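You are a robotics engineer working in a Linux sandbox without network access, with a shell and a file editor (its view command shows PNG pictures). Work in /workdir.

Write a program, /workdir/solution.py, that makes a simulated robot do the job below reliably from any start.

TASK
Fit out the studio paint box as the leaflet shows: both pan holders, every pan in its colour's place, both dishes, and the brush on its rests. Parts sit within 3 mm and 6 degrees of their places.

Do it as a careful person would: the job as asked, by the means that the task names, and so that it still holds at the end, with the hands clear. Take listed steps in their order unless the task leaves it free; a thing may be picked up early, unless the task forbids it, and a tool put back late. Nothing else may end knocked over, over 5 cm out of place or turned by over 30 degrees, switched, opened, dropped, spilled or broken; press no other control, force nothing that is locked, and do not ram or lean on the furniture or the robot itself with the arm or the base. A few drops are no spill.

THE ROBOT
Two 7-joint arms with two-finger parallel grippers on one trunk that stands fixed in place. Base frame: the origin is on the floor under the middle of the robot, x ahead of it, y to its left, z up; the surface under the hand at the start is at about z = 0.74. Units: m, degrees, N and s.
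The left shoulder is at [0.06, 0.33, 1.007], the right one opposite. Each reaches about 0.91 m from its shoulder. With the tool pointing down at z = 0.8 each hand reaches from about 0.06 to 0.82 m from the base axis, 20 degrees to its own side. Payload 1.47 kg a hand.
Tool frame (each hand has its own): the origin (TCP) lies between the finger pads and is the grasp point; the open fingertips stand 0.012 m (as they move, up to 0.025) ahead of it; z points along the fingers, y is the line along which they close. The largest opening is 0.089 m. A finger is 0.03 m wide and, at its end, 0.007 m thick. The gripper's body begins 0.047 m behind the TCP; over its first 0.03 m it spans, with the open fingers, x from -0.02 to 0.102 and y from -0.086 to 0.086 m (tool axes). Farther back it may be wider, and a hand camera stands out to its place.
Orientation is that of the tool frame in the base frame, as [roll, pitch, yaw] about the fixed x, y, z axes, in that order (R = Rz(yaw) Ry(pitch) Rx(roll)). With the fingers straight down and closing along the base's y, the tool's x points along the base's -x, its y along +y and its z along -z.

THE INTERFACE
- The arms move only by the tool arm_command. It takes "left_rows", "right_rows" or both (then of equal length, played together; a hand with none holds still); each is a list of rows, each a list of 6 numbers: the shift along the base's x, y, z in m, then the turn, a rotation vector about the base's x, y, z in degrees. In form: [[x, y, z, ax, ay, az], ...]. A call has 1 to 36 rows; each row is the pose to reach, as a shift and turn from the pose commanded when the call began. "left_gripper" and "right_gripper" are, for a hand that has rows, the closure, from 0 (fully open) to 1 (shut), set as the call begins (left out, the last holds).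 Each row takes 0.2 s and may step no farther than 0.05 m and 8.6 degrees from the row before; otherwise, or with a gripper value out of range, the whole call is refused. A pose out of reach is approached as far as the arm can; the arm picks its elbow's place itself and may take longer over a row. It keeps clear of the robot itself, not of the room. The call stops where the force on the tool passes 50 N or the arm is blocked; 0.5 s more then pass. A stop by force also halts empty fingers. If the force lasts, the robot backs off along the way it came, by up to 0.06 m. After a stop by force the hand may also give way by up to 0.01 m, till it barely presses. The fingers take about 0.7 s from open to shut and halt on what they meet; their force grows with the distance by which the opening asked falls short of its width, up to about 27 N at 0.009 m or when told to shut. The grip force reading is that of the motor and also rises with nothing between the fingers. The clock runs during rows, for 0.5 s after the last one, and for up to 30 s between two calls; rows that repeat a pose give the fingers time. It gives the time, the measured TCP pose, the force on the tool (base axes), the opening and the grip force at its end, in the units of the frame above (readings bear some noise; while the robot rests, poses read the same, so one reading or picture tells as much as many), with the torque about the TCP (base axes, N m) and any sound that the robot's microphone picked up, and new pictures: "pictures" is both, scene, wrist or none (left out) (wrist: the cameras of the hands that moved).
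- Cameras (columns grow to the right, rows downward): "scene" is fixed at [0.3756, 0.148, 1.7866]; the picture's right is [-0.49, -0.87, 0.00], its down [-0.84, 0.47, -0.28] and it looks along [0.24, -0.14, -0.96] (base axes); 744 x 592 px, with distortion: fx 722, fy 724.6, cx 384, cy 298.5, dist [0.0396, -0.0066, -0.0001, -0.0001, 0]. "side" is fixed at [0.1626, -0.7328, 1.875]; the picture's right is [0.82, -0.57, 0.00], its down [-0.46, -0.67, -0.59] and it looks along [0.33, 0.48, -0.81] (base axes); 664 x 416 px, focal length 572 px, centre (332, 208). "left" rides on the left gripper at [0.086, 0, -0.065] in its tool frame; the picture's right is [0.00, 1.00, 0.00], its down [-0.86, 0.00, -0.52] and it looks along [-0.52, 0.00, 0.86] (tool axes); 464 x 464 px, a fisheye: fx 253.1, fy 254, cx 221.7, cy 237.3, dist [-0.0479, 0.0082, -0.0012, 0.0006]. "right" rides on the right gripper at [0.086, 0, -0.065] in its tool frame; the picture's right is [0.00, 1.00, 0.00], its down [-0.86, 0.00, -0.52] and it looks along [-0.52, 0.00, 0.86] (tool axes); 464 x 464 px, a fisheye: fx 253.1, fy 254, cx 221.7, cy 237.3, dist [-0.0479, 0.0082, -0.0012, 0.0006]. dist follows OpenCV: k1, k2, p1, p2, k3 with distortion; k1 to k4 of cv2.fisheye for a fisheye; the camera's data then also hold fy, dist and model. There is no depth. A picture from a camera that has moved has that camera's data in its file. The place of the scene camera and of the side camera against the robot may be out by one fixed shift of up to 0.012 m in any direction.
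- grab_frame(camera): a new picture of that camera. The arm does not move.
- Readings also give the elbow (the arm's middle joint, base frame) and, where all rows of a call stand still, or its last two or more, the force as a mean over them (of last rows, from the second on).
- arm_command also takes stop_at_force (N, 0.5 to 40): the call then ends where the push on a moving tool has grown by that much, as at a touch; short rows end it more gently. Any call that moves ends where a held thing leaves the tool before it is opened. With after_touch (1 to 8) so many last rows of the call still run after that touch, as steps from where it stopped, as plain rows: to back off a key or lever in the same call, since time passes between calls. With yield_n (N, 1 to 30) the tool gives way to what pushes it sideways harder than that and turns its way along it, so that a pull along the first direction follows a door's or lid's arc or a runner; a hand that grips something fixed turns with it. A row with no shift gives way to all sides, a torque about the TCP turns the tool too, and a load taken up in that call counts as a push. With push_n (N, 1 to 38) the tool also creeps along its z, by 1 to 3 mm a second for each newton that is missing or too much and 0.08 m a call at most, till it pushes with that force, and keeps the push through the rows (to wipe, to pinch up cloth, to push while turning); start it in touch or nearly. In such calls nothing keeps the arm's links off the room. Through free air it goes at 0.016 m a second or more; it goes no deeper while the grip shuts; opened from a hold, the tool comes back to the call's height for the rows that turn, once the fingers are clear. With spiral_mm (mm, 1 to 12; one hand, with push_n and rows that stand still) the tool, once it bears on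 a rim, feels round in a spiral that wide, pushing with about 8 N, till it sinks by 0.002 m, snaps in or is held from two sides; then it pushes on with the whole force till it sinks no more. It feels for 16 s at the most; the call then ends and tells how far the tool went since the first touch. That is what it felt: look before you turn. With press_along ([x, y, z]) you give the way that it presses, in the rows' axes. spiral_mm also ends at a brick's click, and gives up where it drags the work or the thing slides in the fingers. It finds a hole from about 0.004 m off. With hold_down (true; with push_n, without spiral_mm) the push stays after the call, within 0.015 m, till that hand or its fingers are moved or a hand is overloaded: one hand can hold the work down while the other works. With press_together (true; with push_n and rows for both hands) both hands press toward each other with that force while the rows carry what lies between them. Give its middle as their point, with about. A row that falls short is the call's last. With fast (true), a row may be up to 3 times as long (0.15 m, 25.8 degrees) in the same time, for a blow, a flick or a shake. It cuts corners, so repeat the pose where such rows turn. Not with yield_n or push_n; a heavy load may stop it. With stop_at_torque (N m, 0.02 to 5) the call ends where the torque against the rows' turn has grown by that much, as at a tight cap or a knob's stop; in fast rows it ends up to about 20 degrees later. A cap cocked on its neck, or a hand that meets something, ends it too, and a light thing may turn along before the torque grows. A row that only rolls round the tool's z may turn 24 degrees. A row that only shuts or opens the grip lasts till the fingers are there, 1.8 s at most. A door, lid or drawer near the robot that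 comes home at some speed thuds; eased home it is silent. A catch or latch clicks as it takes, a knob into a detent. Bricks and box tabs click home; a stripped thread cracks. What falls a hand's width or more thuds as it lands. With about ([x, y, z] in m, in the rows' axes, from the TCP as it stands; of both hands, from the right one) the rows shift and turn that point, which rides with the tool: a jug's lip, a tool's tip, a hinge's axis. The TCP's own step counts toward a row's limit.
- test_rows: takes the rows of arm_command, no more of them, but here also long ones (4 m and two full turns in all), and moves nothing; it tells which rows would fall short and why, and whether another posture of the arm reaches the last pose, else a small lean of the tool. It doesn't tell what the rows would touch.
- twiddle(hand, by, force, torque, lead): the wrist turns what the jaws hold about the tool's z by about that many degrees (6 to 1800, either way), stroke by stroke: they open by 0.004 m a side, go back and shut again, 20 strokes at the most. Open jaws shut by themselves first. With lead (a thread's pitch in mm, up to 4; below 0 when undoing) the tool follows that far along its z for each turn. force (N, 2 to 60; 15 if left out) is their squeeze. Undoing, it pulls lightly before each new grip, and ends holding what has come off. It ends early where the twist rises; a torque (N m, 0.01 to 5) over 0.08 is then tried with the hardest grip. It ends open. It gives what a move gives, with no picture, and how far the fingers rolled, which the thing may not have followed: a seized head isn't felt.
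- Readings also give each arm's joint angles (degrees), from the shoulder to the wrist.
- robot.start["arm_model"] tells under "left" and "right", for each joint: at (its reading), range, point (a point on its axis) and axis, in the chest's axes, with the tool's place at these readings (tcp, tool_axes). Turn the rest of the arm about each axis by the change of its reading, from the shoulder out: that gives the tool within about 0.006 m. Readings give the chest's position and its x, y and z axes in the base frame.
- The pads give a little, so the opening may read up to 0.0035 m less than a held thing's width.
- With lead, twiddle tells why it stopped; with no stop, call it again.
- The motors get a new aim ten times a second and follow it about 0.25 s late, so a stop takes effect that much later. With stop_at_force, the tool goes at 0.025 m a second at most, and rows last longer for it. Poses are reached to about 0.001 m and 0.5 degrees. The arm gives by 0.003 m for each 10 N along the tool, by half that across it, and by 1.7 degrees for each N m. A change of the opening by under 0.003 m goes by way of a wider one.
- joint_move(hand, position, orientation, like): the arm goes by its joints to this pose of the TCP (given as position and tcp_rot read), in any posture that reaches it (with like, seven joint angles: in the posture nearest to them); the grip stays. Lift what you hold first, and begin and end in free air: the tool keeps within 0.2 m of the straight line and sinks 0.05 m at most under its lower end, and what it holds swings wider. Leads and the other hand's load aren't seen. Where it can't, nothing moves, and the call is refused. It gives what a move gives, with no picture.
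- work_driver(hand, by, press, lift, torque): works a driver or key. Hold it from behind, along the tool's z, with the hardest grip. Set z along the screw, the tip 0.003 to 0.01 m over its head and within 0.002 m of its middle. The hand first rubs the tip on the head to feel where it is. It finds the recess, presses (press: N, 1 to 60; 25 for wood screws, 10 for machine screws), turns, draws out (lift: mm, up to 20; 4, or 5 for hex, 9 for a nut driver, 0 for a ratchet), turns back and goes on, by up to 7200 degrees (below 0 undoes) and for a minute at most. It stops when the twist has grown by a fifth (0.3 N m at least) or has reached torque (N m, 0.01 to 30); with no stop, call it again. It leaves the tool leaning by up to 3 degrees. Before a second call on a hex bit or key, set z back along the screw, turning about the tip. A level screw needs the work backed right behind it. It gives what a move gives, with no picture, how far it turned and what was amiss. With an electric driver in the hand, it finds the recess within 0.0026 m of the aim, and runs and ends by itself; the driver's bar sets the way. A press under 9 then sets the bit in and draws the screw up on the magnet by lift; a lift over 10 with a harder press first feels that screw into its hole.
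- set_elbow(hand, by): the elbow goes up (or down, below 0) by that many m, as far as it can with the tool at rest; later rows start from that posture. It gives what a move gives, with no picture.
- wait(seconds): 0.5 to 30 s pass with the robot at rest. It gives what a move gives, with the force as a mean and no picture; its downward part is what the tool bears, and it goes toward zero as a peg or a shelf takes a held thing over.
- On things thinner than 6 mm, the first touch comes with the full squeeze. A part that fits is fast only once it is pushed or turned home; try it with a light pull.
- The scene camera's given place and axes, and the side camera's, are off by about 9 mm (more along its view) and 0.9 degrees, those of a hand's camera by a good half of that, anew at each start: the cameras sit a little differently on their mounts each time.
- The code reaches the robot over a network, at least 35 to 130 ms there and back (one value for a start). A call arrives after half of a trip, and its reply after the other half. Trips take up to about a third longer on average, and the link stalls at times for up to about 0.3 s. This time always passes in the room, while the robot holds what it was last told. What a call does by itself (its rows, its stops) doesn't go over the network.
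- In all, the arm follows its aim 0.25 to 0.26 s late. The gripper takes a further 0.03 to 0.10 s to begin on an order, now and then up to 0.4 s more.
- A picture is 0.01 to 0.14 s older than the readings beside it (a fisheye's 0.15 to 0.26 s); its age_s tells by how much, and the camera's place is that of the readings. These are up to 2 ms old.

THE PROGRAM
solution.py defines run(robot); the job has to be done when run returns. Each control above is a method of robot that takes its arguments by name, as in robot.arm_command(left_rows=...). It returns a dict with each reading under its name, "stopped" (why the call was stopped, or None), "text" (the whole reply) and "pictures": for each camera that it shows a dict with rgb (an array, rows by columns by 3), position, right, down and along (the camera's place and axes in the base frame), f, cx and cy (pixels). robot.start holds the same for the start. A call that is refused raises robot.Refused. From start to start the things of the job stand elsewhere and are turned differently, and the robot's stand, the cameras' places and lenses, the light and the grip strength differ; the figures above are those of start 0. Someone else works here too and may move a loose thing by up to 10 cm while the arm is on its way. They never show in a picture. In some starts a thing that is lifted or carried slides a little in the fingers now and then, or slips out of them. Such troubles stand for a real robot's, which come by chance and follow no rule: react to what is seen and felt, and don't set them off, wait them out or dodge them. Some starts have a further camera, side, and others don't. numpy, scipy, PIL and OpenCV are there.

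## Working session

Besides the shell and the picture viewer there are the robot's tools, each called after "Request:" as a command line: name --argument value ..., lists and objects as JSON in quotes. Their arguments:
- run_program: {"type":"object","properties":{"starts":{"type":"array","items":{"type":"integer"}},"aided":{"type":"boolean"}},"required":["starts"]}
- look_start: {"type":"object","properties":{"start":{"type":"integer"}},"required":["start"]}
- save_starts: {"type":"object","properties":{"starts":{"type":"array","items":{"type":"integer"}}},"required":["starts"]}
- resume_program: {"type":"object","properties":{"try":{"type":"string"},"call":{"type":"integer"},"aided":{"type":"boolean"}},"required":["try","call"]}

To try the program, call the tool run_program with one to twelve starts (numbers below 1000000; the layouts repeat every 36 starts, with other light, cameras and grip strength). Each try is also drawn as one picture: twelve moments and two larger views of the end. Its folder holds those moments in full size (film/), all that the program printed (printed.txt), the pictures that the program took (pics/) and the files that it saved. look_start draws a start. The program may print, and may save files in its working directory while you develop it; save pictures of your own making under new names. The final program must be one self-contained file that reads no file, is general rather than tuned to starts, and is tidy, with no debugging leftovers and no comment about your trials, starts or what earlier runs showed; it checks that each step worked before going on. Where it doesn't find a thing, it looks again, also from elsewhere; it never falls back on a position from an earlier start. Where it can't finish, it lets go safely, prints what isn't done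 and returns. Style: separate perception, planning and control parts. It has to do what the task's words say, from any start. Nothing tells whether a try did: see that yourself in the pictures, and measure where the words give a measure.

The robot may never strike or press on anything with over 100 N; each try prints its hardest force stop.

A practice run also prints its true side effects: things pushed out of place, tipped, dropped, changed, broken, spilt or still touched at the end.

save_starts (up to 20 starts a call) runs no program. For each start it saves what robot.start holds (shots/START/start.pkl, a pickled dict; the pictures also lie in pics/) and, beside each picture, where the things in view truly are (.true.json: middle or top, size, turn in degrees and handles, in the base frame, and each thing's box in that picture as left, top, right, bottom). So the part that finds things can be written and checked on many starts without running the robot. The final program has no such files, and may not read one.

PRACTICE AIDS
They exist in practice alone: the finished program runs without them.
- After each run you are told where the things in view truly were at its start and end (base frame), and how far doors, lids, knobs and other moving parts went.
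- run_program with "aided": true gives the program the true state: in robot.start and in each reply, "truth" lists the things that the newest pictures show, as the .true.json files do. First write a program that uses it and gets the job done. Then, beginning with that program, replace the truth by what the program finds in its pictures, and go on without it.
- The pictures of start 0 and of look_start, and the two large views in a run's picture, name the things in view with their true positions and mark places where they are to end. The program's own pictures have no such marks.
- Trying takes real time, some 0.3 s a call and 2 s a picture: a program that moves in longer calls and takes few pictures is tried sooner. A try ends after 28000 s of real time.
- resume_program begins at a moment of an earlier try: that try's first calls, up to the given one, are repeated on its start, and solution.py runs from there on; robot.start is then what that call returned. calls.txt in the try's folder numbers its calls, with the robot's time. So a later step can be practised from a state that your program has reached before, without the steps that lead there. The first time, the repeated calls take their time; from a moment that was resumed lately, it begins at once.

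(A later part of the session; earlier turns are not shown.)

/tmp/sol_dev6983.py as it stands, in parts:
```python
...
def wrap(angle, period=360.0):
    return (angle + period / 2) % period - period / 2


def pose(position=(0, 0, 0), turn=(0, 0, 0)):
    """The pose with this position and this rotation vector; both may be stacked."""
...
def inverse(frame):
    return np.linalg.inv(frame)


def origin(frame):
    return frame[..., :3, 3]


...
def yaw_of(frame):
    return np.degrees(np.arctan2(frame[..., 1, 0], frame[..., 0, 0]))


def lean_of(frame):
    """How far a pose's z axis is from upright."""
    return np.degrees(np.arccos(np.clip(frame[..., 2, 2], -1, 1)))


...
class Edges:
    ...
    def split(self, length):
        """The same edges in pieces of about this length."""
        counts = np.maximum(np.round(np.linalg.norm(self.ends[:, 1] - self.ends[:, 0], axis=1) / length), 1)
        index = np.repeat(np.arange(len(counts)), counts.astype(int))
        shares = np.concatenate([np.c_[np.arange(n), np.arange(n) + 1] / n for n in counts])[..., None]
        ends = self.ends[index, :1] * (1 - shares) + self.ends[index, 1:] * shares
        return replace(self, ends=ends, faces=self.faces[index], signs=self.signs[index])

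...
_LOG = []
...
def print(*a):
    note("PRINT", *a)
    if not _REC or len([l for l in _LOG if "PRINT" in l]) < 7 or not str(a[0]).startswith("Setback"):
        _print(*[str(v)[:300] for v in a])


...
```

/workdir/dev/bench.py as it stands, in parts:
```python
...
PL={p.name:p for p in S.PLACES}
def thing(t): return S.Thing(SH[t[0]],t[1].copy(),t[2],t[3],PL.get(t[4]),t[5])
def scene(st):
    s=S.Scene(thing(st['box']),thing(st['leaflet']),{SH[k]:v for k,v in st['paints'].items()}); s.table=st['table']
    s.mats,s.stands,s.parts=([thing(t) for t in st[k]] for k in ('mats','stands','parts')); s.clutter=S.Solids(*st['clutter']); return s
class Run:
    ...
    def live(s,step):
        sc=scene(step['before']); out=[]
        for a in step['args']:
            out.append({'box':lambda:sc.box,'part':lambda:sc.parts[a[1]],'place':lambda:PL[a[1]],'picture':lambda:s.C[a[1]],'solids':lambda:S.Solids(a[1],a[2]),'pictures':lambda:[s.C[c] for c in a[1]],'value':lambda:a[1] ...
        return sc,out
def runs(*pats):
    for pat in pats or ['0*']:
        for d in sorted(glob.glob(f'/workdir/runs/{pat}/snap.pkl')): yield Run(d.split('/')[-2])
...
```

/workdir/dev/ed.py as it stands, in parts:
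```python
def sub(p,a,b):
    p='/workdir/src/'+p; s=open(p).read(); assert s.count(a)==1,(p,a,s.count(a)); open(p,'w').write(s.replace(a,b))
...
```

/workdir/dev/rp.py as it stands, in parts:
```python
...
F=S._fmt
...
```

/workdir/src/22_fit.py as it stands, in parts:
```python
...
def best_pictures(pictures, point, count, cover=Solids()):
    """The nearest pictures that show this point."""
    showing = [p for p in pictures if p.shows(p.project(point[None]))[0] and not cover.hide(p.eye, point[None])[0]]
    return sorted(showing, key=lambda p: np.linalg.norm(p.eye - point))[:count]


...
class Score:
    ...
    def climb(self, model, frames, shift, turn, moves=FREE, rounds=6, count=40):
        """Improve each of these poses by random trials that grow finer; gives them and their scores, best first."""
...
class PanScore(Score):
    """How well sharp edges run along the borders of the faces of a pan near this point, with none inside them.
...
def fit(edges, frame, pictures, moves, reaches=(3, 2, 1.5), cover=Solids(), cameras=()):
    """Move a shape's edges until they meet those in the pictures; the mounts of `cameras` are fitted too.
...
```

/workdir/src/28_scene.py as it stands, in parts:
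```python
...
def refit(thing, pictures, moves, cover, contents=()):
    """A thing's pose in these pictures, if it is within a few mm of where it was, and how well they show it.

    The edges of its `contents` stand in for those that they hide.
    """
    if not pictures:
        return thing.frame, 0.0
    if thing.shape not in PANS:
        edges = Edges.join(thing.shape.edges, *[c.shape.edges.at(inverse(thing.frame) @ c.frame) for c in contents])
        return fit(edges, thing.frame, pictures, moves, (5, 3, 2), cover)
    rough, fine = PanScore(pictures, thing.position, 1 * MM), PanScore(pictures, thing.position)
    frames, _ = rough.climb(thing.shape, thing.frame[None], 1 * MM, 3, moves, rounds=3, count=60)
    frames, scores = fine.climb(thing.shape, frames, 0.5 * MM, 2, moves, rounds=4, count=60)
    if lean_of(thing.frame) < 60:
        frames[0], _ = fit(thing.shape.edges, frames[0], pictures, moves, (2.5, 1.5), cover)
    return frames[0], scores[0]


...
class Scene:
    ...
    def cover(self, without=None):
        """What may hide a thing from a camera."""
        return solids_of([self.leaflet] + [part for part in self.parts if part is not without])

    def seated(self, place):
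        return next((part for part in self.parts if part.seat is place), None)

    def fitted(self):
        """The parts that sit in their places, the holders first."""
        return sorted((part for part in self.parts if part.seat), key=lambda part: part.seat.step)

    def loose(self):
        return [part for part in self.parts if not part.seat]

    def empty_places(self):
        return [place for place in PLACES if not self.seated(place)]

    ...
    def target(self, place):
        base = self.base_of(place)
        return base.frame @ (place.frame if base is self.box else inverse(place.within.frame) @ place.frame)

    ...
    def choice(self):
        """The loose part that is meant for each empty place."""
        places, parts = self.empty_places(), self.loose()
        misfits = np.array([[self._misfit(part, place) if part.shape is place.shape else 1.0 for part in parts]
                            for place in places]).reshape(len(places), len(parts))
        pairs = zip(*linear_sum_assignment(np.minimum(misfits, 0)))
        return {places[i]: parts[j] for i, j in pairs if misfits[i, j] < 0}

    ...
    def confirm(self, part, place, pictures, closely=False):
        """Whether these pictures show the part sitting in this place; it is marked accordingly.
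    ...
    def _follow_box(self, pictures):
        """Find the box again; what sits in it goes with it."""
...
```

```bash
cd /workdir && cat dev/bench.py dev/snap.py dev/data.py dev/t34.py dev/lg.sh dev/sb.sh; ls runs v | head -80
```

```text
"""Recorded perception steps (snap.pkl) as live objects of the current source."""
from rp import *
cv2.setNumThreads(1)
SH={s.name:s for s in (S.FULL_PAN,S.HALF_PAN,S.FULL_HOLDER,S.HALF_HOLDER,S.DISH,S.BRUSH,S.BOX,S.LEAFLET,S.MAT,S.STRIP,S.CRADLE)}
PL={p.name:p for p in S.PLACES}
def thing(t): return S.Thing(SH[t[0]],t[1].copy(),t[2],t[3],PL.get(t[4]),t[5])
def scene(st):
    s=S.Scene(thing(st['box']),thing(st['leaflet']),{SH[k]:v for k,v in st['paints'].items()}); s.table=st['table']
    s.mats,s.stands,s.parts=([thing(t) for t in st[k]] for k in ('mats','stands','parts')); s.clutter=S.Solids(*st['clutter']); return s
class Run:
    def __init__(s,name):
        s.name=name; s.start=int(name.split('start')[1]); d=pickle.load(open(f'/workdir/runs/{name}/snap.pkl','rb')); s.steps=d['steps']
        s.cams,P,s.log=load(f'/workdir/runs/{name}'); s.log=[(a,b,{k:v for k,v in c.items() if k!='pictures'}) for a,b,c in s.log]; s.C={p.call:p for p in P}
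        for k,(m,b) in d['cams'].items(): s.cams[k].mount,s.cams[k].balance=m,b
    def live(s,step):
        sc=scene(step['before']); out=[]
        for a in step['args']:
            out.append({'box':lambda:sc.box,'part':lambda:sc.parts[a[1]],'place':lambda:PL[a[1]],'picture':lambda:s.C[a[1]],'solids':lambda:S.Solids(a[1],a[2]),'pictures':lambda:[s.C[c] for c in a[1]],'value':lambda:a[1]}[a[0]]())
        return sc,out
def runs(*pats):
    for pat in pats or ['0*']:
        for d in sorted(glob.glob(f'/workdir/runs/{pat}/snap.pkl')): yield Run(d.split('/')[-2])
def pan_edges(shape):
    l,w=shape.size[:2]/S.MM
    return S.Edges.join(shape.edges,S.Edges.outline(S.rectangle(l-2.6,w-2.6),5,sign=-1))
def gap(shape,a,b):
    """largest corner distance (mm) between two poses of a block"""
    A,B=(S.transform(f,S.CORNERS*shape.size/2) for f in (a,b))
    return np.linalg.norm(A[:,None]-B,axis=2).min(1).max()/S.MM
"""Replay a recorded run with the source that made it; save the scene before each perception step."""
import sys,pickle,glob,importlib.util,os,numpy as np,cv2
run,srcdir=sys.argv[1],sys.argv[2]
src=''.join(open(f).read() for f in sorted(glob.glob(srcdir+'/*.py'))+['/workdir/dev/hook.py'])
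path='/tmp/snap%d.py'%os.getpid(); open(path,'w').write(src)
spec=importlib.util.spec_from_file_location('old',path); S=importlib.util.module_from_spec(spec); sys.modules['old']=S; spec.loader.exec_module(S)
cv2.setNumThreads(1)
f=open(f'/workdir/runs/{run}/rec.pkl','rb'); log=[]
while True:
    try: log.append(pickle.load(f))
    except EOFError: break
def unpack(rep):
    rep=dict(rep)
    if rep.get('pictures'): rep['pictures']={k:dict(v,rgb=cv2.imdecode(v['rgb'],1)) for k,v in rep['pictures'].items()}
    return rep
class Done(BaseException): pass
class Fake:
    class Refused(Exception): pass
    def __init__(s): s.n=0; s.start=unpack(log[0][2])
    def __getattr__(s,name):
        def call(**kw):
            s.n+=1
            if s.n>=len(log) or log[s.n][0]!=name or set(kw)!=set(log[s.n][1]): print('diverged/end at',s.n,len(log)); raise Done
            if 'refused' in log[s.n][2]: raise s.Refused(log[s.n][2]['refused'])
            return unpack(log[s.n][2])
        return call
R=Fake(); out=[]
def th(t): return (t.shape.name,t.frame.copy(),float(t.quality),t.tint,t.seat and t.seat.name,t.inspected)
def state(s): return dict(box=th(s.box),leaflet=th(s.leaflet),paints={k.name:v for k,v in s.paints.items()},table=s.table,mats=[th(t) for t in s.mats],stands=[th(t) for t in s.stands],parts=[th(t) for t in s.parts],clutter=(s.clutter.frames,s.clutter.halves))
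oi=S.Picture.__init__
def init(s,*a): oi(s,*a); s.call=R.n
S.Picture.__init__=init
def conv(s,a):
    if isinstance(a,S.Thing): return ('box',) if a is s.box else ('part',s.parts.index(a))
    if isinstance(a,S.Place): return ('place',a.name)
    if isinstance(a,S.Picture): return ('picture',a.call)
    if isinstance(a,S.Solids): return ('solids',a.frames,a.halves)
    if isinstance(a,list): return ('pictures',[p.call for p in a])
    return ('value',a)
depth=[0]
def wrapm(name):
    o=getattr(S.Scene,name)
    def m(s,*a,**k):
        rec=dict(kind=name,call=R.n,before=state(s),args=[conv(s,v) for v in a],kw=k) if not depth[0] else None
        depth[0]+=1
        try: r=o(s,*a,**k)
        finally: depth[0]-=1
        if rec: rec.update(result=r,after=state(s)); out.append(rec)
        return r
    setattr(S.Scene,name,m)
for n in ('track','confirm','match_again','update','check_kit'): wrapm(n)
S.Job.MOST_SETBACKS=8; job=S.Job(R)
try: job.work()
except Done: pass
pickle.dump(dict(steps=out,cams={k:(a.camera.mount,a.camera.balance) for k,a in job.worker.arms.items()}),open(f'/workdir/runs/{run}/snap.pkl','wb'))
print(run,len(out),R.n,len(log))
import pickle, glob, json, sys, numpy as np, cv2, importlib.util, os
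sys.path.insert(0,'/workdir/dev')
from mont import mont
PATH='/tmp/sol_dev%d.py'%os.getpid()
def module():
    src=''.join(open(f).read() for f in sorted(glob.glob('/workdir/src/*.py'))+['/workdir/dev/hook.py'])
    open(PATH,'w').write(src)
    spec=importlib.util.spec_from_file_location('sol_dev',PATH); m=importlib.util.module_from_spec(spec); sys.modules['sol_dev']=m; spec.loader.exec_module(m); import linecache; linecache.getlines(PATH); return m
S=module()
def unpack(rep):
    rep=dict(rep)
    if rep.get('pictures'): rep['pictures']={k:dict(v,rgb=cv2.imdecode(v['rgb'],1)) for k,v in rep['pictures'].items()}
    return rep
def tool(rep,h):
    T=S.pose(rep[h+'_position']); T[:3,:3]=S.Rotation.from_euler('xyz',rep[h+'_tcp_rot'],degrees=True).as_matrix(); return T
def records(path):
    f=open(path+'/rec.pkl','rb'); out=[]
    while True:
        try: out.append(pickle.load(f))
        except (EOFError,pickle.UnpicklingError): break
    return out[0] if isinstance(out[0],list) else out
def load(path):
    log=records(path); st=unpack(log[0][2])
    cams={h:S.Camera(st['pictures'][h],tool(st,h)) for h in S.SIDES}; P=[]
    for n,(name,kw,rep) in enumerate(log[1:]):
        for h,p in (unpack(rep).get('pictures') or {}).items():
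            if h in cams and h+'_position' in rep:
                P.append(S.Picture(cams[h],p['rgb'],tool(rep,h),rep[h+'_gripper_width'])); P[-1].call=n+1; P[-1].side=h
    return cams,P,log
def surveydir(i): return sorted(glob.glob(f'/workdir/data/start{i}'))[-1]
def truth(i):
    T={}
    for f in glob.glob(f'/workdir/shots/{i}/pics/*.true.json'):
        for t in json.load(open(f))['things']: T[t['name']]=t
    return T
def bgr(a,gain=1): return np.clip(a*gain,0,255).astype(np.uint8)[:,:,::-1].copy()
# first survey of each start against the truth
from bench import *
def surveys():
    for a in sys.argv[1:]:
        path=f'/workdir/runs/{a}' if 'start' in a else f'/workdir/data/start{a}'; i=int(a.split('start')[-1])
        cache=f'/workdir/v/cal_{a}.pkl'; cams,P,log=load(path); P=P[:30]
        if os.path.exists(cache):
            m,box,L=pickle.load(open(cache,'rb')); box,L=thing(box),thing(L)
            for k in cams: cams[k].mount,cams[k].balance=m[k]
        else:
            W=P[:18] if 'start' in a else P[:9]+P[15:24]
            for c in cams.values(): S.balance_colours(c,W)
            box=S.find_box(W,.74); S.calibrate(list(cams.values()),P,box); L=S.find_leaflet(P,box.position[2]-.018)
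            pickle.dump(({k:(c.mount,c.balance) for k,c in cams.items()},*[(t.shape.name,t.frame,t.quality,None,None,False) for t in (box,L)]),open(cache,'wb'))
        yield i,S.Scene(box,L,S.read_leaflet(P,L)),P
if __name__=='__main__':
    E=[];Q=[]
    for i,sc,P in surveys():
        t=time.process_time(); keep=[]; o=S.apart_from_each_other
        sc.update(P); t=time.process_time()-t; T=truth(i%36); ch={id(p):k for k,p in sc.choice().items()}; out=[]
        pans=[p for p in sc.parts if p.shape in S.PANS]; names=[n for n in T if n.endswith('pan')]
        for n in names:
            c=np.array(T[n]['centre']); p=min(pans,key=lambda p:np.linalg.norm(p.position-c)); d=(p.position-c)*1e3
            if np.linalg.norm(d[:2])>4: out.append(f'MISSED {n} {c} tilt {T[n]["tilt"]}'); continue
            pans.remove(p); dy=S.wrap(S.yaw_of(p.frame)-T[n]['yaw'],180); lean=S.lean_of(p.frame)
            if T[n]['tilt']==0: E.append([*d,dy]); Q.append(p.quality)
            if p.quality<.55 or abs(lean-T[n]['tilt'])>6 or (T[n]['tilt']==0 and abs(dy)>4) or np.abs(d).max()>2.8 or not n.endswith(p.shape.name) or id(p) not in ch: out.append(f'{n} tilt {T[n]["tilt"]} dy {dy:.0f} {F(p)}')
        print('##',i,'%.0fs'%t,'missing',[p.name for p in S.PLACES if p not in ch.values()],' '.join((ch[id(p)].name[-1] if id(p) in ch else 'X')+(':l%.0f q%.2f'%(S.lean_of(p.frame),p.quality) if id(p) in ch else F(p)) for p in pans),*['\n    '+o for o in out],flush=True)
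    print(np.mean(E,0).round(2),np.std(E,0).round(2),np.quantile(Q,[0,.05,.5]).round(2))
#!/bin/sh
# lg.sh RUN from to : log lines between call numbers, without scenes/pecks
awk -v a=$2 -v b=$3 '/^[0-9]/ && $1>=a && $1<=b' /workdir/runs/$1/log.txt | grep -v "^[0-9]* \(${4:-insert\|paint\|tint\|scene}\)" | cut -c1-170
#!/bin/sh
# sb.sh RUN n : the n log lines before each setback (without scene dumps)
grep '^[0-9]' /workdir/runs/$1/log.txt | grep -v '^[0-9]* \(tint\|scene\|proud\|box\|confirm .* True\)' | grep -B${2:-3} PRINT | sed 's/half pan/hp/g; s/full pan/fp/g' | cut -c1-165
runs:
003_start19
004_start0
005_start1
006_start3
007_start14
007_start21
007_start8
008_start0
008_start11
008_start16
008_start19
008_start22
008_start26
008_start29
008_start3
008_start4
008_start6
008_start7
008_start9
009_start3
010_start3
011_start1
011_start13
011_start14
011_start2
011_start21
011_start3
011_start5
011_start9
012_start21
013_start21
014_start0
015_start0
015_start14
015_start16
015_start22
015_start26
015_start4
015_start8
015_start9

v:
a.png
b.png
cal_0.pkl
cal_011_start1.pkl
cal_011_start13.pkl
cal_011_start2.pkl
cal_011_start21.pkl
cal_011_start5.pkl
cal_015_start0.pkl
cal_015_start14.pkl
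cal_015_start16.pkl
cal_015_start22.pkl
cal_015_start26.pkl
cal_015_start4.pkl
cal_015_start8.pkl
cal_015_start9.pkl
cal_11.pkl
cal_14.pkl
cal_16.pkl
cal_19.pkl
cal_21.pkl
cal_22.pkl
cal_26.pkl
cal_29.pkl
cal_3.pkl
cal_4.pkl
cal_6.pkl
cal_7.pkl
cal_8.pkl
cal_9.pkl
cands_0.pkl
cands_14.pkl
cands_close.pkl
cands_track.pkl
g0.png
g1.png
g2.png
```

```bash
cd /workdir && for r in runs/015_*; do echo "== $r"; grep -n "PRINT" $r/log.txt | cut -c1-170; done; cat dev/rp.py
```

```text
== runs/015_start0
190:226 PRINT Setback: the half pan is not where it was seen.
256:288 PRINT Setback: the half pan is not where it was seen.
303:313 PRINT Setback: the half pan is not where it was seen.
356:355 PRINT Setback: the right hand stopped short (stopped in row 15 (right hand): the held thing left the tool; the commanded pose is now the measured one).
403:382 PRINT Setback: the half pan is not where it was seen.
456:414 PRINT Setback: no way was found to fill half pan 7.
502:465 PRINT Setback: no way was found to fill half pan 7.
624:561 PRINT Not done: half pan 7.
== runs/015_start14
137:166 PRINT Setback: no way was found to fill full pan 4.
247:298 PRINT Setback: the half pan is not where it was seen.
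295:323 PRINT Setback: the half pan is not where it was seen.
343:348 PRINT Setback: the half pan is not where it was seen.
393:384 PRINT Setback: no way was found to fill half pan 8.
531:505 PRINT The paint box is fitted out.
== runs/015_start16
37:53 PRINT Setback: the right hand stopped short (stopped in row 8 (right hand): the held thing left the tool; the commanded pose is now the measured one).
140:172 PRINT Setback: the left hand stopped short (out of reach).
230:307 PRINT Setback: no way was found to fill full pan 5.
299:411 PRINT Setback: the right hand stopped short (stopped in row 12 (right hand): the held thing left the tool; the commanded pose is now the measured one).
472:545 PRINT The paint box is fitted out.
== runs/015_start22
165:201 PRINT Setback: the fingers do not hold the half pan as they should.
256:281 PRINT Setback: no way was found to fill half pan 7.
302:333 PRINT Setback: no way was found to fill half pan 7.
348:385 PRINT Setback: no way was found to fill half pan 7.
394:439 PRINT Setback: no way was found to fill half pan 7.
516:539 PRINT Not done: half pan 7.
== runs/015_start26
140:179 PRINT Setback: no way was found to fill full pan 4.
218:271 PRINT Setback: the right arm has no free route.
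274:313 PRINT Setback: the half pan is not where it was seen.
319:335 PRINT Setback: the half pan is not where it was seen.
364:357 PRINT Setback: the half pan is not where it was seen.
409:380 PRINT Setback: the half pan is not where it was seen.
563:496 PRINT The paint box is fitted out.
== runs/015_start4
99:112 PRINT Setback: the full pan is not where it was seen.
169:182 PRINT Setback: no way was found to fill full pan 3.
215:256 PRINT Setback: no way was found to fill full pan 3.
259:324 PRINT Setback: no way was found to fill full pan 3.
330:425 PRINT Setback: the full pan is not where it was seen.
494:555 PRINT Not done: full pan 3.
== runs/015_start8
238:307 PRINT Setback: no way was found to fill dish 1.
348:380 PRINT The paint box is fitted out.
== runs/015_start9
111:140 PRINT Setback: the full pan is not where it was seen.
273:330 PRINT Setback: no way was found to fill dish 2.
383:404 PRINT The paint box is fitted out.
from data import *
import time
def replay(path,n0=30):
    cams,P,log=load(path); first=P[:n0]
    for c in cams.values(): S.balance_colours(c,first[:18])
    box=S.find_box(first[:18],.74); S.calibrate(list(cams.values()),first,box)
    return cams,P,box,{p.call:p for p in P}
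def crop(p,c,r=24,k=4,gain=150):
    u=p.project(c[None])[0]; M=np.array([[k,0,r*k-k*u[0]],[0,k,r*k-k*u[1]]],np.float32)
    return cv2.warpAffine(bgr(p.image*gain),M,(2*r*k,2*r*k),flags=cv2.INTER_CUBIC),M
def overlay(im,M,p,edges,frame,col=(0,0,255)):
    px,clear=S.draw_edges(edges,frame[None],p)
    for a,b in px[0][clear[0]]:
        cv2.line(im,tuple(np.round((M@np.r_[a,1])*16).astype(int)),tuple(np.round((M@np.r_[b,1])*16).astype(int)),col,1,cv2.LINE_AA,4)
F=S._fmt
def delta(a,b): return F(S.nudge(S.pose(),S.origin(a)-S.origin(b),S.turn_of(a@S.inverse(b))))
```

```bash
cd /workdir && cat > dev/t42.py <<'EOF'
# re-run recorded update / check_kit steps with the current source
from bench import *
for R in runs(*sys.argv[1:]):
    for st in R.steps:
        if st['kind'] not in ('update','check_kit'): continue
        sc,a=R.live(st); t=time.process_time(); S._LOG.clear()
        before=[p.seat.name for p in sc.fitted()]
        getattr(sc,st['kind'])(*a,**st['kw'])
        ch={id(p):k for k,p in sc.choice().items()}
        old=scene(st['after'])
        print(R.name,st['call'],st['kind'],a[1:],'%.0fs'%(time.process_time()-t),'seated',len(before),'lost',[n for n in before if not sc.seated(PL[n])],'missing',[p.name for p in sc.empty_places() if p not in ch.values()],'extra',[F(p) for p in sc.loose() if id(p) not in ch],'weak',[F(p) for p in sc.loose() if id(p) in ch and p.quality<.55],flush=True)
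        pr=[l for l in S._LOG if ' proud ' in l]
        if pr:
            v=np.array([[float(x) for x in l.split('[')[0].split()[-2:]] for l in pr]); print('    proud rise',v[:,0].round(1).tolist(),'gain',v[:,1].round(2).tolist())
EOF
cd dev && (python t42.py 015_start8 015_start9 015_start14 015_start26 > /tmp/a.txt 2>&1 & python t42.py 015_start16 015_start22 015_start0 015_start4 > /tmp/b.txt 2>&1; wait); cat /tmp/a.txt /tmp/b.txt | sed 's/half pan/hp/g; s/full pan/fp/g' | cut -c1-330
```

```text
Still running in the background as job /tmp/bash_jobs.1000/559daedf33ec (pid 7268).
```

```bash
cat /tmp/bash_jobs.1000/559daedf33ec/stdout
```

```text
015_start8 34 update [] 20s seated 0 lost [] missing [] extra [] weak []
015_start8 84 update [False] 13s seated 2 lost [] missing [] extra [] weak []
015_start8 355 update [True] 8s seated 19 lost [] missing [] extra [] weak []
015_start8 379 check_kit [] 7s seated 20 lost [] missing [] extra [] weak []
    proud rise [0.9, 1.0, 1.8, 1.5, 1.6, 1.9, 1.6, 1.7, 1.4, 3.0, 2.7, 1.8, 1.4, 1.3, 1.7, 1.1, 1.2, 0.1, -0.6, 0.4] gain [0.0, -0.01, -0.0, 0.03, 0.02, 0.0, 0.03, 0.01, 0.04, 0.02, 0.01, 0.05, 0.08, 0.07, 0.08, 0.11, -0.0, -0.01, -0.01, -0.01]
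015_start9 34 update [] 18s seated 0 lost [] missing [] extra [] weak ['<fp 768.2,230.3,750.4 y90 l27 q0.54>']
015_start9 82 update [False] 14s seated 2 lost [] missing ['dish 2'] extra [] weak []
015_start9 163 update [False] 13s seated 5 lost [] missing ['dish 2'] extra [] weak []
015_start9 378 update [True] 59s seated 19 lost ['hp 1'] missing [] extra ['<fp 414.6,-90.7,772.7 y166 l0 q0.49>'] weak []
015_start9 403 check_kit [] 7s seated 20 lost [] missing [] extra [] weak []
    proud rise [0.7, 0.7, 0.8, 1.0, 0.8, 0.6, 0.6, 0.6, 0.5, 1.5, 0.7, 0.6, 0.2, 1.3, 2.0, 1.9, 1.1, -0.5, -0.9, 0.3] gain [0.01, 0.0, 0.03, 0.0, 0.01, 0.02, 0.02, 0.0, 0.02, 0.02, 0.02, 0.01, 0.04, -0.0, 0.02, 0.02, 0.03, 0.11, -0.01, 0.01]
015_start14 34 update [] 16s seated 0 lost [] missing [] extra [] weak []
015_start14 96 update [False] 11s seated 2 lost [] missing [] extra [] weak []
015_start14 214 update [True] 53s seated 8 lost [] missing [] extra [] weak []
015_start14 319 update [False] 10s seated 16 lost [] missing [] extra [] weak []
015_start14 344 update [False] 10s seated 16 lost [] missing [] extra [] weak []
015_start14 369 update [False] 10s seated 16 lost [] missing [] extra [] weak []
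015_start14 433 update [True] 54s seated 16 lost [] missing [] extra [] weak []
015_start14 504 check_kit [] 7s seated 20 lost [] missing [] extra [] weak []
    proud rise [0.7, 1.0, -0.1, 0.1, 1.9, 0.8, 0.4, 0.9, 1.6, 2.3, 3.0, 1.7, 1.6, 1.0, 1.6, 0.5, 0.3, 0.3, 0.3, 0.2] gain [0.0, 0.01, 0.05, 0.02, 0.01, 0.02, 0.0, 0.0, 0.01, 0.01, 0.01, 0.02, 0.01, 0.01, -0.0, 0.0, 0.0, 0.01, 0.06, 0.03]
015_start26 34 update [] 18s seated 0 lost [] missing [] extra [] weak []
015_start26 83 update [False] 12s seated 2 lost [] missing [] extra [] weak []
015_start26 228 update [True] 48s seated 8 lost [] missing [] extra [] weak []
015_start26 292 update [False] 16s seated 13 lost ['hp 1'] missing [] extra [] weak []
015_start26 334 update [False] 16s seated 14 lost ['hp 1'] missing [] extra [] weak []
015_start26 356 update [False] 13s seated 14 lost ['hp 1'] missing [] extra [] weak []
015_start26 379 update [False] 14s seated 14 lost ['hp 1'] missing [] extra [] weak []
015_start26 405 update [False] 15s seated 14 lost ['hp 1'] missing [] extra [] weak []
015_start26 495 check_kit [] 7s seated 20 lost ['hp 1'] missing [] extra [] weak ['<hp 622.5,-132.6,761.6 y96 l0 q0.50>']
    proud rise [0.6, 1.3, 1.0, 1.4, 0.9, 3.1, 2.0, 1.4, 2.2, 3.7, 1.9, 1.2, 2.1, 1.0, 1.3, 1.1, 0.8, 0.2, -0.1, 1.5] gain [-0.0, -0.01, 0.08, 0.02, -0.01, 0.07, 0.04, 0.01, 0.12, 0.09, 0.0, 0.0, 0.04, 0.03, 0.05, 0.1, 0.0, 0.01, 0.04, -0.02]
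015_start16 34 update [] 16s seated 0 lost [] missing [] extra [] weak []
015_start16 75 update [False] 12s seated 0 lost [] missing ['fp 5'] extra [] weak []
015_start16 135 update [False] 12s seated 2 lost [] missing [] extra [] weak []
015_start16 201 update [False] 22s seated 4 lost ['fp 2'] missing [] extra [] weak ['<fp 676.1,-45.8,762.1 y-91 l0 q0.50>']
015_start16 368 update [True] 51s seated 8 lost [] missing [] extra [] weak []
015_start16 433 update [False] 12s seated 11 lost [] missing [] extra [] weak []
015_start16 544 check_kit [] 7s seated 20 lost [] missing [] extra [] weak []
    proud rise [1.1, 0.6, 1.9, 1.9, 1.7, 1.7, 1.9, 1.9, 1.8, 2.9, 1.0, 1.3, 1.7, 1.8, 3.1, 2.7, 2.3, 0.4, 0.4, 0.8] gain [-0.02, -0.01, 0.0, 0.0, 0.0, 0.02, 0.01, 0.03, 0.02, 0.05, 0.05, 0.02, 0.07, 0.03, 0.09, 0.08, 0.01, 0.02, 0.02, 0.02]
015_start22 34 update [] 16s seated 0 lost [] missing [] extra [] weak ['<dish 391.9,-269.0,750.1 y-0 l0 q0.53>', '<hp 690.5,-140.9,751.3 y137 l44 q0.47>']
015_start22 83 update [False] 12s seated 2 lost [] missing [] extra [] weak ['<dish 392.0,-268.9,750.1 y-4 l0 q0.55>']
015_start22 224 update [False] 11s seated 10 lost [] missing [] extra [] weak []
015_start22 329 update [True] 62s seated 16 lost ['hp 1'] missing ['hp 1'] extra ['<fp 401.0,27.9,762.3 y-5 l0 q0.67>'] weak []
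015_start22 381 update [True] 60s seated 16 lost ['hp 1'] missing ['hp 1'] extra ['<fp 400.9,27.5,762.3 y-4 l0 q0.69>'] weak []
015_start22 435 update [True] 55s seated 16 lost ['hp 1'] missing [] extra [] weak []
015_start22 489 update [True] 60s seated 16 lost ['hp 1'] missing ['hp 1'] extra ['<fp 400.9,27.1,762.3 y-5 l0 q0.70>', '<fp 433.3,72.5,772.3 y176 l0 q0.47>'] weak []
015_start22 538 check_kit [] 7s seated 19 lost [] missing [] extra [] weak ['<hp 690.8,-140.8,751.7 y135 l43 q0.54>']
    proud rise [0.9, 0.5, 0.3, 0.2, 0.9, 0.6, 1.0, 1.6, 1.6, 4.0, 0.3, 0.9, 2.2, 1.4, 1.7, 1.4, -0.3, 0.4, 2.3] gain [-0.01, 0.0, 0.03, 0.01, 0.01, 0.06, -0.0, -0.02, -0.01, 0.06, 0.01, 0.0, 0.0, 0.01, 0.02, -0.0, 0.03, -0.01, 0.0]
015_start0 34 update [] 14s seated 0 lost [] missing [] extra [] weak []
015_start0 96 update [False] 10s seated 2 lost [] missing [] extra [] weak []
015_start0 250 update [False] 8s seated 13 lost [] missing [] extra [] weak []
015_start0 309 update [False] 13s seated 15 lost ['hp 1'] missing ['hp 1'] extra ['<fp 580.4,35.4,762.0 y90 l0 q0.66>'] weak []
015_start0 334 update [False] 9s seated 15 lost [] missing [] extra [] weak []
015_start0 377 update [False] 8s seated 15 lost [] missing [] extra [] weak []
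015_start0 403 update [False] 15s seated 15 lost ['hp 1'] missing ['hp 1'] extra ['<fp 580.4,36.2,762.0 y85 l0 q0.66>'] weak []
015_start0 462 update [True] 55s seated 16 lost ['hp 1'] missing [] extra ['<fp 624.9,-20.7,772.0 y88 l0 q0.57>', '<fp 624.0,-46.1,772.0 y88 l0 q0.56>', '<fp 622.9,-70.8,772.0 y87 l0 q0.53>', '<fp 625.9,5.6,772.0 y87 l0 q0.52>', '<fp 629.4,30.7,772.0 y86 l0 q0.47>'] weak []
015_start0 513 update [True] 56s seated 16 lost ['hp 1'] missing [] extra ['<fp 624.0,-46.0,772.0 y89 l0 q0.57>', '<fp 624.6,-70.7,772.0 y86 l0 q0.55>', '<fp 625.2,-21.1,772.0 y90 l0 q0.55>', '<fp 628.0,6.0,772.0 y88 l0 q0.53>', '<fp 629.4,30.7,772.0 y89 l0 q0.51>'] weak []
015_start0 560 check_kit [] 6s seated 19 lost [] missing [] extra [] weak []
    proud rise [0.6, 1.4, 2.4, 1.2, 0.5, 1.0, 1.0, 1.6, 2.5, 5.3, 1.1, 1.8, 3.2, 1.5, 1.5, 1.7, 0.4, 0.6, 1.3] gain [-0.01, 0.04, 0.02, 0.01, 0.03, 0.01, 0.01, 0.01, 0.04, 0.06, 0.07, 0.01, 0.06, 0.06, 0.05, 0.03, 0.01, 0.02, 0.05]
015_start4 34 update [] 15s seated 0 lost [] missing [] extra [] weak []
015_start4 94 update [False] 11s seated 2 lost [] missing [] extra [] weak []
015_start4 133 update [False] 19s seated 4 lost [] missing ['fp 3'] extra [] weak []
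015_start4 238 update [True] 61s seated 8 lost [] missing ['fp 3'] extra [] weak []
015_start4 310 update [True] 59s seated 8 lost [] missing ['fp 3'] extra [] weak []
015_start4 379 update [True] 61s seated 8 lost [] missing ['fp 3'] extra [] weak []
015_start4 446 update [False] 17s seated 11 lost [] missing ['fp 3'] extra [] weak []
015_start4 554 check_kit [] 6s seated 19 lost [] missing ['fp 3'] extra [] weak []
    proud rise [1.7, 0.7, 2.1, 1.8, 2.0, 2.0, 2.2, 2.3, 2.9, 2.7, 2.2, 1.8, 2.5, 2.4, 1.5, 0.7, 0.2, -0.2, 1.8] gain [0.03, 0.03, 0.13, 0.03, 0.12, 0.02, 0.01, 0.03, 0.09, 0.01, 0.05, -0.0, 0.01, 0.0, 0.01, 0.02, -0.01, 0.02, 0.0]
```

```bash
cd /workdir/dev && cat > t43.py <<'EOF'
# confirm of seated pans in recorded update / check_kit steps
from bench import *
rows=[]
for R in runs(*sys.argv[1:]):
    for st in R.steps:
        if st['kind'] not in ('update','check_kit'): continue
        sc,a=R.live(st); P=a[0]; sc._follow_box(P)
        for part in sc.fitted():
            pl=part.seat
            if part.shape not in S.PANS:
                sc.confirm(part,pl,P); continue
            T=sc.target(pl); views=S.best_pictures(P,S.origin(T@S.pose([0,0,.005])),5); cover=sc.cover(part)
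            rough,fine=S.PanScore(views,S.origin(T),1e-3),S.PanScore(views,S.origin(T))
            fr,_=rough.climb(part.shape,T[None],1e-3,3,S.SLIDING,rounds=3,count=60); fr,q=fine.climb(part.shape,fr,.5e-3,2,S.SLIDING,rounds=4,count=60)
            f2,q2=S.fit(part.shape.edges,fr[0],views,S.SLIDING,(2.5,1.5),cover)
            o1,o2=S.inverse(T)@fr[0],S.inverse(T)@f2
            r=(R.name,st['call'],pl.name,q[0],q2,*(S.origin(o1)[:2]*1e3),S.wrap(S.yaw_of(o1),180),*(S.origin(o2)[:2]*1e3),S.wrap(S.yaw_of(o2),180),fine(part.shape,f2),fine(part.shape,T))
            rows.append(r)
            if np.hypot(*r[8:10])>1.8 or abs(r[10])>4.5 or q[0]<.4 or np.hypot(*r[5:7])>1.8 or abs(r[7])>4.5: print(*[x if isinstance(x,(str,int)) else '%.2f'%x for x in r],flush=True)
pickle.dump(rows,open('/tmp/t43_%s.pkl'%sys.argv[1],'wb'))
A=np.array([r[3:] for r in rows],float)
for n in sorted({r[2] for r in rows}):
    m=np.array([r[2]==n for r in rows]); print(n,m.sum(),'q',np.quantile(A[m,0],[0,.5]).round(2),'q2',np.quantile(A[m,1],[0,.5]).round(2),'climb sd',A[m,2:5].std(0).round(2),'polish sd',A[m,5:8].std(0).round(2))
EOF
(python t43.py 015_start8 015_start9 015_start14 015_start26 > /tmp/a.txt 2>&1 & python t43.py 015_start16 015_start22 015_start0 015_start4 > /tmp/b.txt 2>&1; wait); cat /tmp/a.txt /tmp/b.txt | sed 's/half pan/hp/g; s/full pan/fp/g' | cut -c1-200
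```

```text
015_start9 378 hp 1 0.85 0.15 -0.57 0.73 -0.92 -2.48 0.93 -0.05 0.35 0.68
015_start14 369 fp 3 0.79 0.89 0.23 -2.07 1.22 0.05 -0.39 1.65 0.72 0.73
015_start14 369 fp 6 0.89 0.97 -0.36 -1.87 0.44 -0.54 -0.50 0.02 0.80 0.81
015_start14 369 fp 7 0.87 0.97 -0.66 -2.05 -0.05 -0.75 -0.45 0.10 0.79 0.77
015_start26 292 hp 1 0.77 0.17 0.44 0.22 -0.02 -2.48 2.31 -0.03 -0.03 0.74
015_start26 334 hp 1 0.81 0.14 0.54 -0.07 -0.68 -1.01 2.44 -0.13 0.09 0.73
015_start26 356 hp 1 0.83 0.09 0.69 -0.50 1.73 -2.60 -0.92 2.59 0.14 0.77
015_start26 379 fp 6 0.69 0.70 0.28 -1.88 0.80 0.09 -0.06 0.41 0.64 0.65
015_start26 379 hp 1 0.87 0.10 0.30 -0.52 1.47 -2.94 0.55 1.48 0.06 0.78
015_start26 405 hp 1 0.83 0.12 0.52 -0.43 -1.52 -2.69 0.14 -1.21 0.17 0.74
fp 1 18 q [0.72 0.82] q2 [0.53 0.72] climb sd [0.36 0.72 0.57] polish sd [0.33 0.49 0.33]
fp 2 18 q [0.73 0.81] q2 [0.66 0.82] climb sd [0.28 0.34 0.65] polish sd [0.25 0.3  0.21]
fp 3 18 q [0.75 0.85] q2 [0.62 0.87] climb sd [0.2  0.83 0.72] polish sd [0.23 0.39 0.58]
fp 4 15 q [0.62 0.72] q2 [0.51 0.77] climb sd [0.33 0.25 1.03] polish sd [0.29 0.29 0.24]
fp 5 17 q [0.73 0.86] q2 [0.68 0.88] climb sd [0.48 0.59 0.48] polish sd [0.4  0.38 0.23]
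fp 6 17 q [0.63 0.88] q2 [0.69 0.9 ] climb sd [0.32 0.72 0.59] polish sd [0.3  0.31 0.33]
fp 7 17 q [0.66 0.91] q2 [0.75 0.85] climb sd [0.25 0.55 0.69] polish sd [0.26 0.41 0.26]
hp 1 15 q [0.7  0.81] q2 [0.   0.14] climb sd [0.43 0.41 1.08] polish sd [1.63 0.94 1.18]
hp 2 15 q [0.58 0.65] q2 [0.6  0.82] climb sd [0.45 0.33 1.07] polish sd [0.4  0.34 0.5 ]
hp 3 15 q [0.59 0.76] q2 [0.74 0.87] climb sd [0.53 0.28 0.95] polish sd [0.56 0.23 0.37]
hp 4 15 q [0.54 0.72] q2 [0.5  0.68] climb sd [0.32 0.32 0.71] polish sd [0.5  0.38 0.43]
hp 5 14 q [0.54 0.78] q2 [0.61 0.82] climb sd [0.46 0.32 0.49] polish sd [0.42 0.32 0.27]
hp 6 10 q [0.61 0.72] q2 [0.58 0.79] climb sd [0.4  0.45 0.59] polish sd [0.42 0.36 0.23]
hp 7 10 q [0.66 0.7 ] q2 [0.76 0.89] climb sd [0.52 0.3  0.65] polish sd [0.52 0.22 0.37]
hp 8 6 q [0.92 1.  ] q2 [0.94 0.97] climb sd [0.38 0.23 0.36] polish sd [0.35 0.21 0.35]
015_start16 201 fp 2 0.08 0.50 1.19 -1.40 -2.75 1.54 0.42 -6.83 0.05 -0.10
015_start16 433 fp 5 0.75 0.86 0.10 2.09 0.47 -0.01 0.38 0.31 0.74 0.73
015_start16 433 hp 1 0.79 0.00 0.52 -0.77 0.89 2.13 0.39 1.08 0.44 0.71
015_start22 329 hp 1 0.67 0.16 0.12 0.26 -0.43 -1.87 1.53 0.23 0.26 0.65
015_start22 381 hp 1 0.68 0.18 -0.20 0.61 -0.42 -2.19 1.59 0.24 0.23 0.65
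015_start22 435 hp 1 0.71 0.16 0.28 0.20 -1.23 -2.00 1.47 -0.92 0.24 0.69
015_start22 489 hp 1 0.70 0.16 -0.04 0.62 0.45 -1.91 1.30 0.44 0.29 0.67
015_start0 309 hp 1 0.66 0.15 -0.20 -0.88 1.90 -2.56 -0.73 1.27 0.25 0.54
015_start0 403 hp 1 0.60 0.15 -0.14 -0.96 0.51 -2.43 -0.99 0.30 0.24 0.49
015_start0 462 hp 1 0.79 0.06 0.52 -0.49 0.53 1.01 -2.56 1.06 0.28 0.73
015_start0 513 hp 1 0.87 0.10 0.32 -0.40 -0.50 0.18 -2.55 0.21 0.31 0.82
015_start4 446 hp 1 0.71 0.20 0.09 -0.07 1.81 -0.80 1.70 1.29 0.35 0.70
fp 1 24 q [0.72 0.84] q2 [0.59 0.8 ] climb sd [0.22 0.58 0.67] polish sd [0.36 0.43 0.55]
fp 2 24 q [0.08 0.88] q2 [0.5  0.85] climb sd [0.32 0.37 0.94] polish sd [0.32 0.3  1.46]
fp 3 17 q [0.74 0.92] q2 [0.69 0.86] climb sd [0.26 0.4  0.81] polish sd [0.2  0.39 0.41]
fp 4 22 q [0.58 0.77] q2 [0.51 0.78] climb sd [0.29 0.25 0.73] polish sd [0.38 0.23 0.25]
fp 5 21 q [0.7 0.9] q2 [0.68 0.86] climb sd [0.49 0.66 0.54] polish sd [0.39 0.34 0.26]
fp 6 22 q [0.73 0.91] q2 [0.74 0.84] climb sd [0.44 0.33 0.69] polish sd [0.35 0.21 0.23]
fp 7 22 q [0.71 0.88] q2 [0.73 0.85] climb sd [0.31 0.31 0.63] polish sd [0.27 0.28 0.28]
hp 1 18 q [0.6  0.71] q2 [0.   0.15] climb sd [0.24 0.57 0.9 ] polish sd [1.23 1.3  0.67]
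hp 2 17 q [0.62 0.79] q2 [0.53 0.78] climb sd [0.3  0.22 1.31] polish sd [0.32 0.24 0.46]
hp 3 16 q [0.67 0.89] q2 [0.65 0.87] climb sd [0.2  0.22 0.8 ] polish sd [0.23 0.12 0.31]
hp 4 15 q [0.66 0.81] q2 [0.53 0.82] climb sd [0.41 0.45 1.03] polish sd [0.39 0.31 0.35]
hp 5 14 q [0.6 0.8] q2 [0.64 0.76] climb sd [0.52 0.61 0.66] polish sd [0.41 0.4  0.34]
hp 6 14 q [0.61 0.67] q2 [0.5  0.73] climb sd [0.26 0.46 0.94] polish sd [0.45 0.33 0.44]
hp 7 2 q [0.73 0.76] q2 [0.92 0.92] climb sd [0.39 0.02 0.33] polish sd [0.38 0.06 0.19]
hp 8 10 q [0.88 1.  ] q2 [0.68 0.91] climb sd [0.21 0.27 0.97] polish sd [0.24 0.19 0.41]
```

```bash
cd /workdir && python - <<'EOF'
import sys; sys.path.insert(0,'/workdir/dev')
from ed import *
sub('src/28_scene.py','''    if lean_of(thing.frame) < 60:
        frames[0], _ = fit(thing.shape.edges, frames[0], pictures, moves, (2.5, 1.5), cover)
    return frames[0], scores[0]
''','''    by_paint, share = fit(thing.shape.edges, frames[0], pictures, moves, (2.5, 1.5), cover)
    return by_paint if share > 0.45 and lean_of(thing.frame) < 60 else frames[0], scores[0]
''')
EOF
cat dev/ed.py; sh dev/lg.sh 015_start16 135 215; sed -n '/^201 scene/,/missing/p' runs/015_start16/log.txt
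```

```text
def sub(p,a,b):
    p='/workdir/src/'+p; s=open(p).read(); assert s.count(a)==1,(p,a,s.count(a)); open(p,'w').write(s.replace(a,b))
def between(p,a,b,new):
    p='/workdir/src/'+p; s=open(p).read(); assert s.count(a)==1,(p,a,s.count(a)); i=s.index(a); j=s.index(b,i+1) if b else len(s); open(p,'w').write(s[:i]+new+s[j:])
135 box box [0.2 0.7 0.0|0.0 0.0 -0.3] 0.76
135 confirm full pan holder True 5 [-0.5 0.0 0.0|0.0 0.0 -0.1] 0.81
135 confirm half pan holder True 5 [-0.5 0.0 0.0|0.0 0.0 0.1] 0.82
138 again <full pan 676.6,292.5,748.6 y96 l90 q0.86> <full pan 676.4,292.3,748.6 y95 l90 q0.70>
138 carry left <full pan 676.4,292.3,748.6 y95 l90 q0.70> -> aside[400.0 0.0 749.4|-23.5 23.5 87.7] w30/44 lean30 cost2.54 tip[-3.  0. -0.]
139 track full pan [-0.2 0.8 0.0|0.0 -0.0 -1.0] 0.69
141 held [0.5 -0.0 -0.3|-0.0 -0.1 -0.0] 30.10
149 again <full pan 400.0,-0.3,748.9 y90 l30 q0.70> <full pan 400.0,-3.4,744.1 y90 l0 q0.58>
149 carry right <full pan 400.0,-3.4,744.1 y90 l0 q0.58> -> full pan 1 w30/44 lean0 cost0.10 tip[ 0. -0.  0.]
151 track full pan [0.5 -0.7 0.0|0.0 0.0 0.3] 0.45
153 held [-0.2 0.0 -0.1|0.0 -0.1 -0.0] 30.20
154 track full pan holder [-0.5 -1.3 0.0|0.0 0.0 0.0] 0.87
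158 track full pan holder [0.2 -0.1 0.0|0.0 0.0 -0.0] 0.91
158 confirm full pan 1 True 1 [-0.0 0.3 0.0|0.0 0.0 -0.1] 0.58
158 carry right <full pan 497.6,60.0,744.1 y3 l0 q0.74> -> full pan 2 w30/44 lean0 cost0.17 tip[ 3. -0.  0.]
159 track full pan [-0.9 -1.0 0.0|0.0 0.0 -0.0] 0.52
161 held [0.4 -0.0 -0.5|-0.0 -0.0 -0.0] 29.90
162 track full pan holder [-0.3 -0.2 0.0|0.0 0.0 -0.1] 0.89
166 track full pan holder [0.2 0.6 0.0|0.0 0.0 0.0] 0.92
166 confirm full pan 2 True 1 [0.1 0.1 0.0|0.0 0.0 -1.0] 0.57
166 carry left <full pan 653.2,224.7,753.1 y15 l0 q0.71> -> full pan 3 w30/44 lean18 cost0.91 tip[ 6.  -0.   1.5]
168 track full pan [-1.2 -0.9 0.0|0.0 0.0 1.6] 0.71
170 held [-0.4 -0.0 0.7|-0.0 -0.0 -0.0] 30.20
172 PRINT Setback: the left hand stopped short (out of reach).
201 box box [0.2 0.8 0.0|0.0 0.0 0.1] 0.79
201 confirm full pan holder True 5 [-0.3 -0.1 0.0|0.0 0.0 -0.0] 0.95
201 confirm half pan holder True 5 [-0.4 -0.1 0.0|0.0 0.0 0.1] 0.96
201 confirm full pan 1 True 5 [0.1 0.2 0.0|0.0 0.0 -0.1] 0.83
201 confirm full pan 2 True 5 [1.4 0.3 0.0|0.0 0.0 -4.6] 0.43
201 carry right <full pan 674.3,-40.4,772.1 y83 l0 q0.79> -> full pan 3 w30/44 lean0 cost0.15 tip[ 6. -0.  0.]
202 track full pan [0.0 -0.7 0.0|0.0 0.0 0.0] 0.63
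204 held [-0.2 0.0 0.1|0.0 0.1 -0.0] 30.10
205 track full pan holder [0.1 -0.6 0.0|0.0 0.0 -0.1] 0.96
209 track full pan holder [0.1 0.0 0.0|0.0 0.0 -0.0] 0.89
209 confirm full pan 3 True 1 [-0.0 -0.0 0.0|0.0 0.0 -0.3] 0.66
209 carry left <full pan 518.9,259.1,744.1 y2 l0 q0.63> -> aside[400.0 0.0 745.3|0.0 0.0 89.9] w19/33 lean0 cost0.09 tip[ 0.  -0.   1.5]
211 track full pan [-0.4 0.6 0.0|0.0 0.0 0.5] 0.37
213 held [0.4 0.0 0.0|0.0 0.0 -0.0] 18.90
201 scene 
   brush <brush 785.4,-372.0,759.2 y-91 l0 q0.86>
   dish 2 <dish 710.9,-347.0,759.5 y-9 l0 q0.77>
   dish 1 <dish 869.5,-383.2,750.2 y0 l0 q0.63>
   half pan 1 <half pan 720.1,-450.1,753.1 y40 l0 q0.98>
   half pan 8 <half pan 485.6,-132.8,744.1 y130 l0 q0.91>
   full pan 7 <full pan 664.1,324.3,744.1 y118 l0 q0.76>
   full pan 6 <full pan 779.9,-1.0,744.1 y152 l0 q0.76>
   half pan 3 <half pan 564.9,-349.3,744.1 y163 l0 q0.75>
   half pan 2 <half pan 586.4,-266.7,753.1 y11 l0 q0.70>
   half pan 6 <half pan 781.7,-121.0,744.1 y137 l0 q0.70>
   half pan 5 <half pan 770.0,-486.2,753.1 y47 l0 q0.68>
   half pan 4 <half pan 682.1,-412.8,753.1 y64 l0 q0.65>
   full pan 4 <full pan 518.9,259.1,744.1 y2 l0 q0.63>
   half pan 7 <half pan 604.9,28.8,748.6 y-48 l90 q0.57>
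   - <half pan 425.1,-296.4,744.1 y30 l0 q0.51>
   full pan 3 <full pan 674.3,-40.4,772.1 y83 l0 q0.79>
   - <full pan 626.1,-98.9,762.1 y80 l0 q0.56>
   - <full pan 626.1,-76.7,762.1 y102 l0 q0.55>
   - <full pan 626.6,-142.5,762.1 y102 l0 q0.52>
   - <full pan 626.3,-120.8,762.1 y79 l0 q0.52>
   - <full pan 625.9,-55.3,762.1 y102 l0 q0.50>
   - <full pan 627.0,-165.0,762.1 y103 l0 q0.47>
   - <cradle 785.4,-372.0,748.2 y-91 l0 q1.00>
   - <strip 760.9,102.8,754.2 y90 l0 q0.86>
   - <strip 761.1,222.7,754.3 y90 l0 q0.83>
   - <mat 690.4,162.9,743.6 y0 l0 q0.87>
   - <mat 693.7,-370.9,743.6 y89 l0 q0.90>
   - <box 619.9,-99.3,757.1 y-90 l0 q0.93>
   - <leaflet 830.3,-100.2,739.1 y-90 l0 q0.99>
   missing ['full pan 5'] clutter 171Traceback (most recent call last):
  File "<stdin>", line 3, in <module>
  File "/workdir/dev/ed.py", line 2, in sub
    p='/workdir/src/'+p; s=open(p).read(); assert s.count(a)==1,(p,a,s.count(a)); open(p,'w').write(s.replace(a,b))
                           ~~~~^^^
FileNotFoundError: [Errno 2] No such file or directory: '/workdir/src/src/28_scene.py'
```

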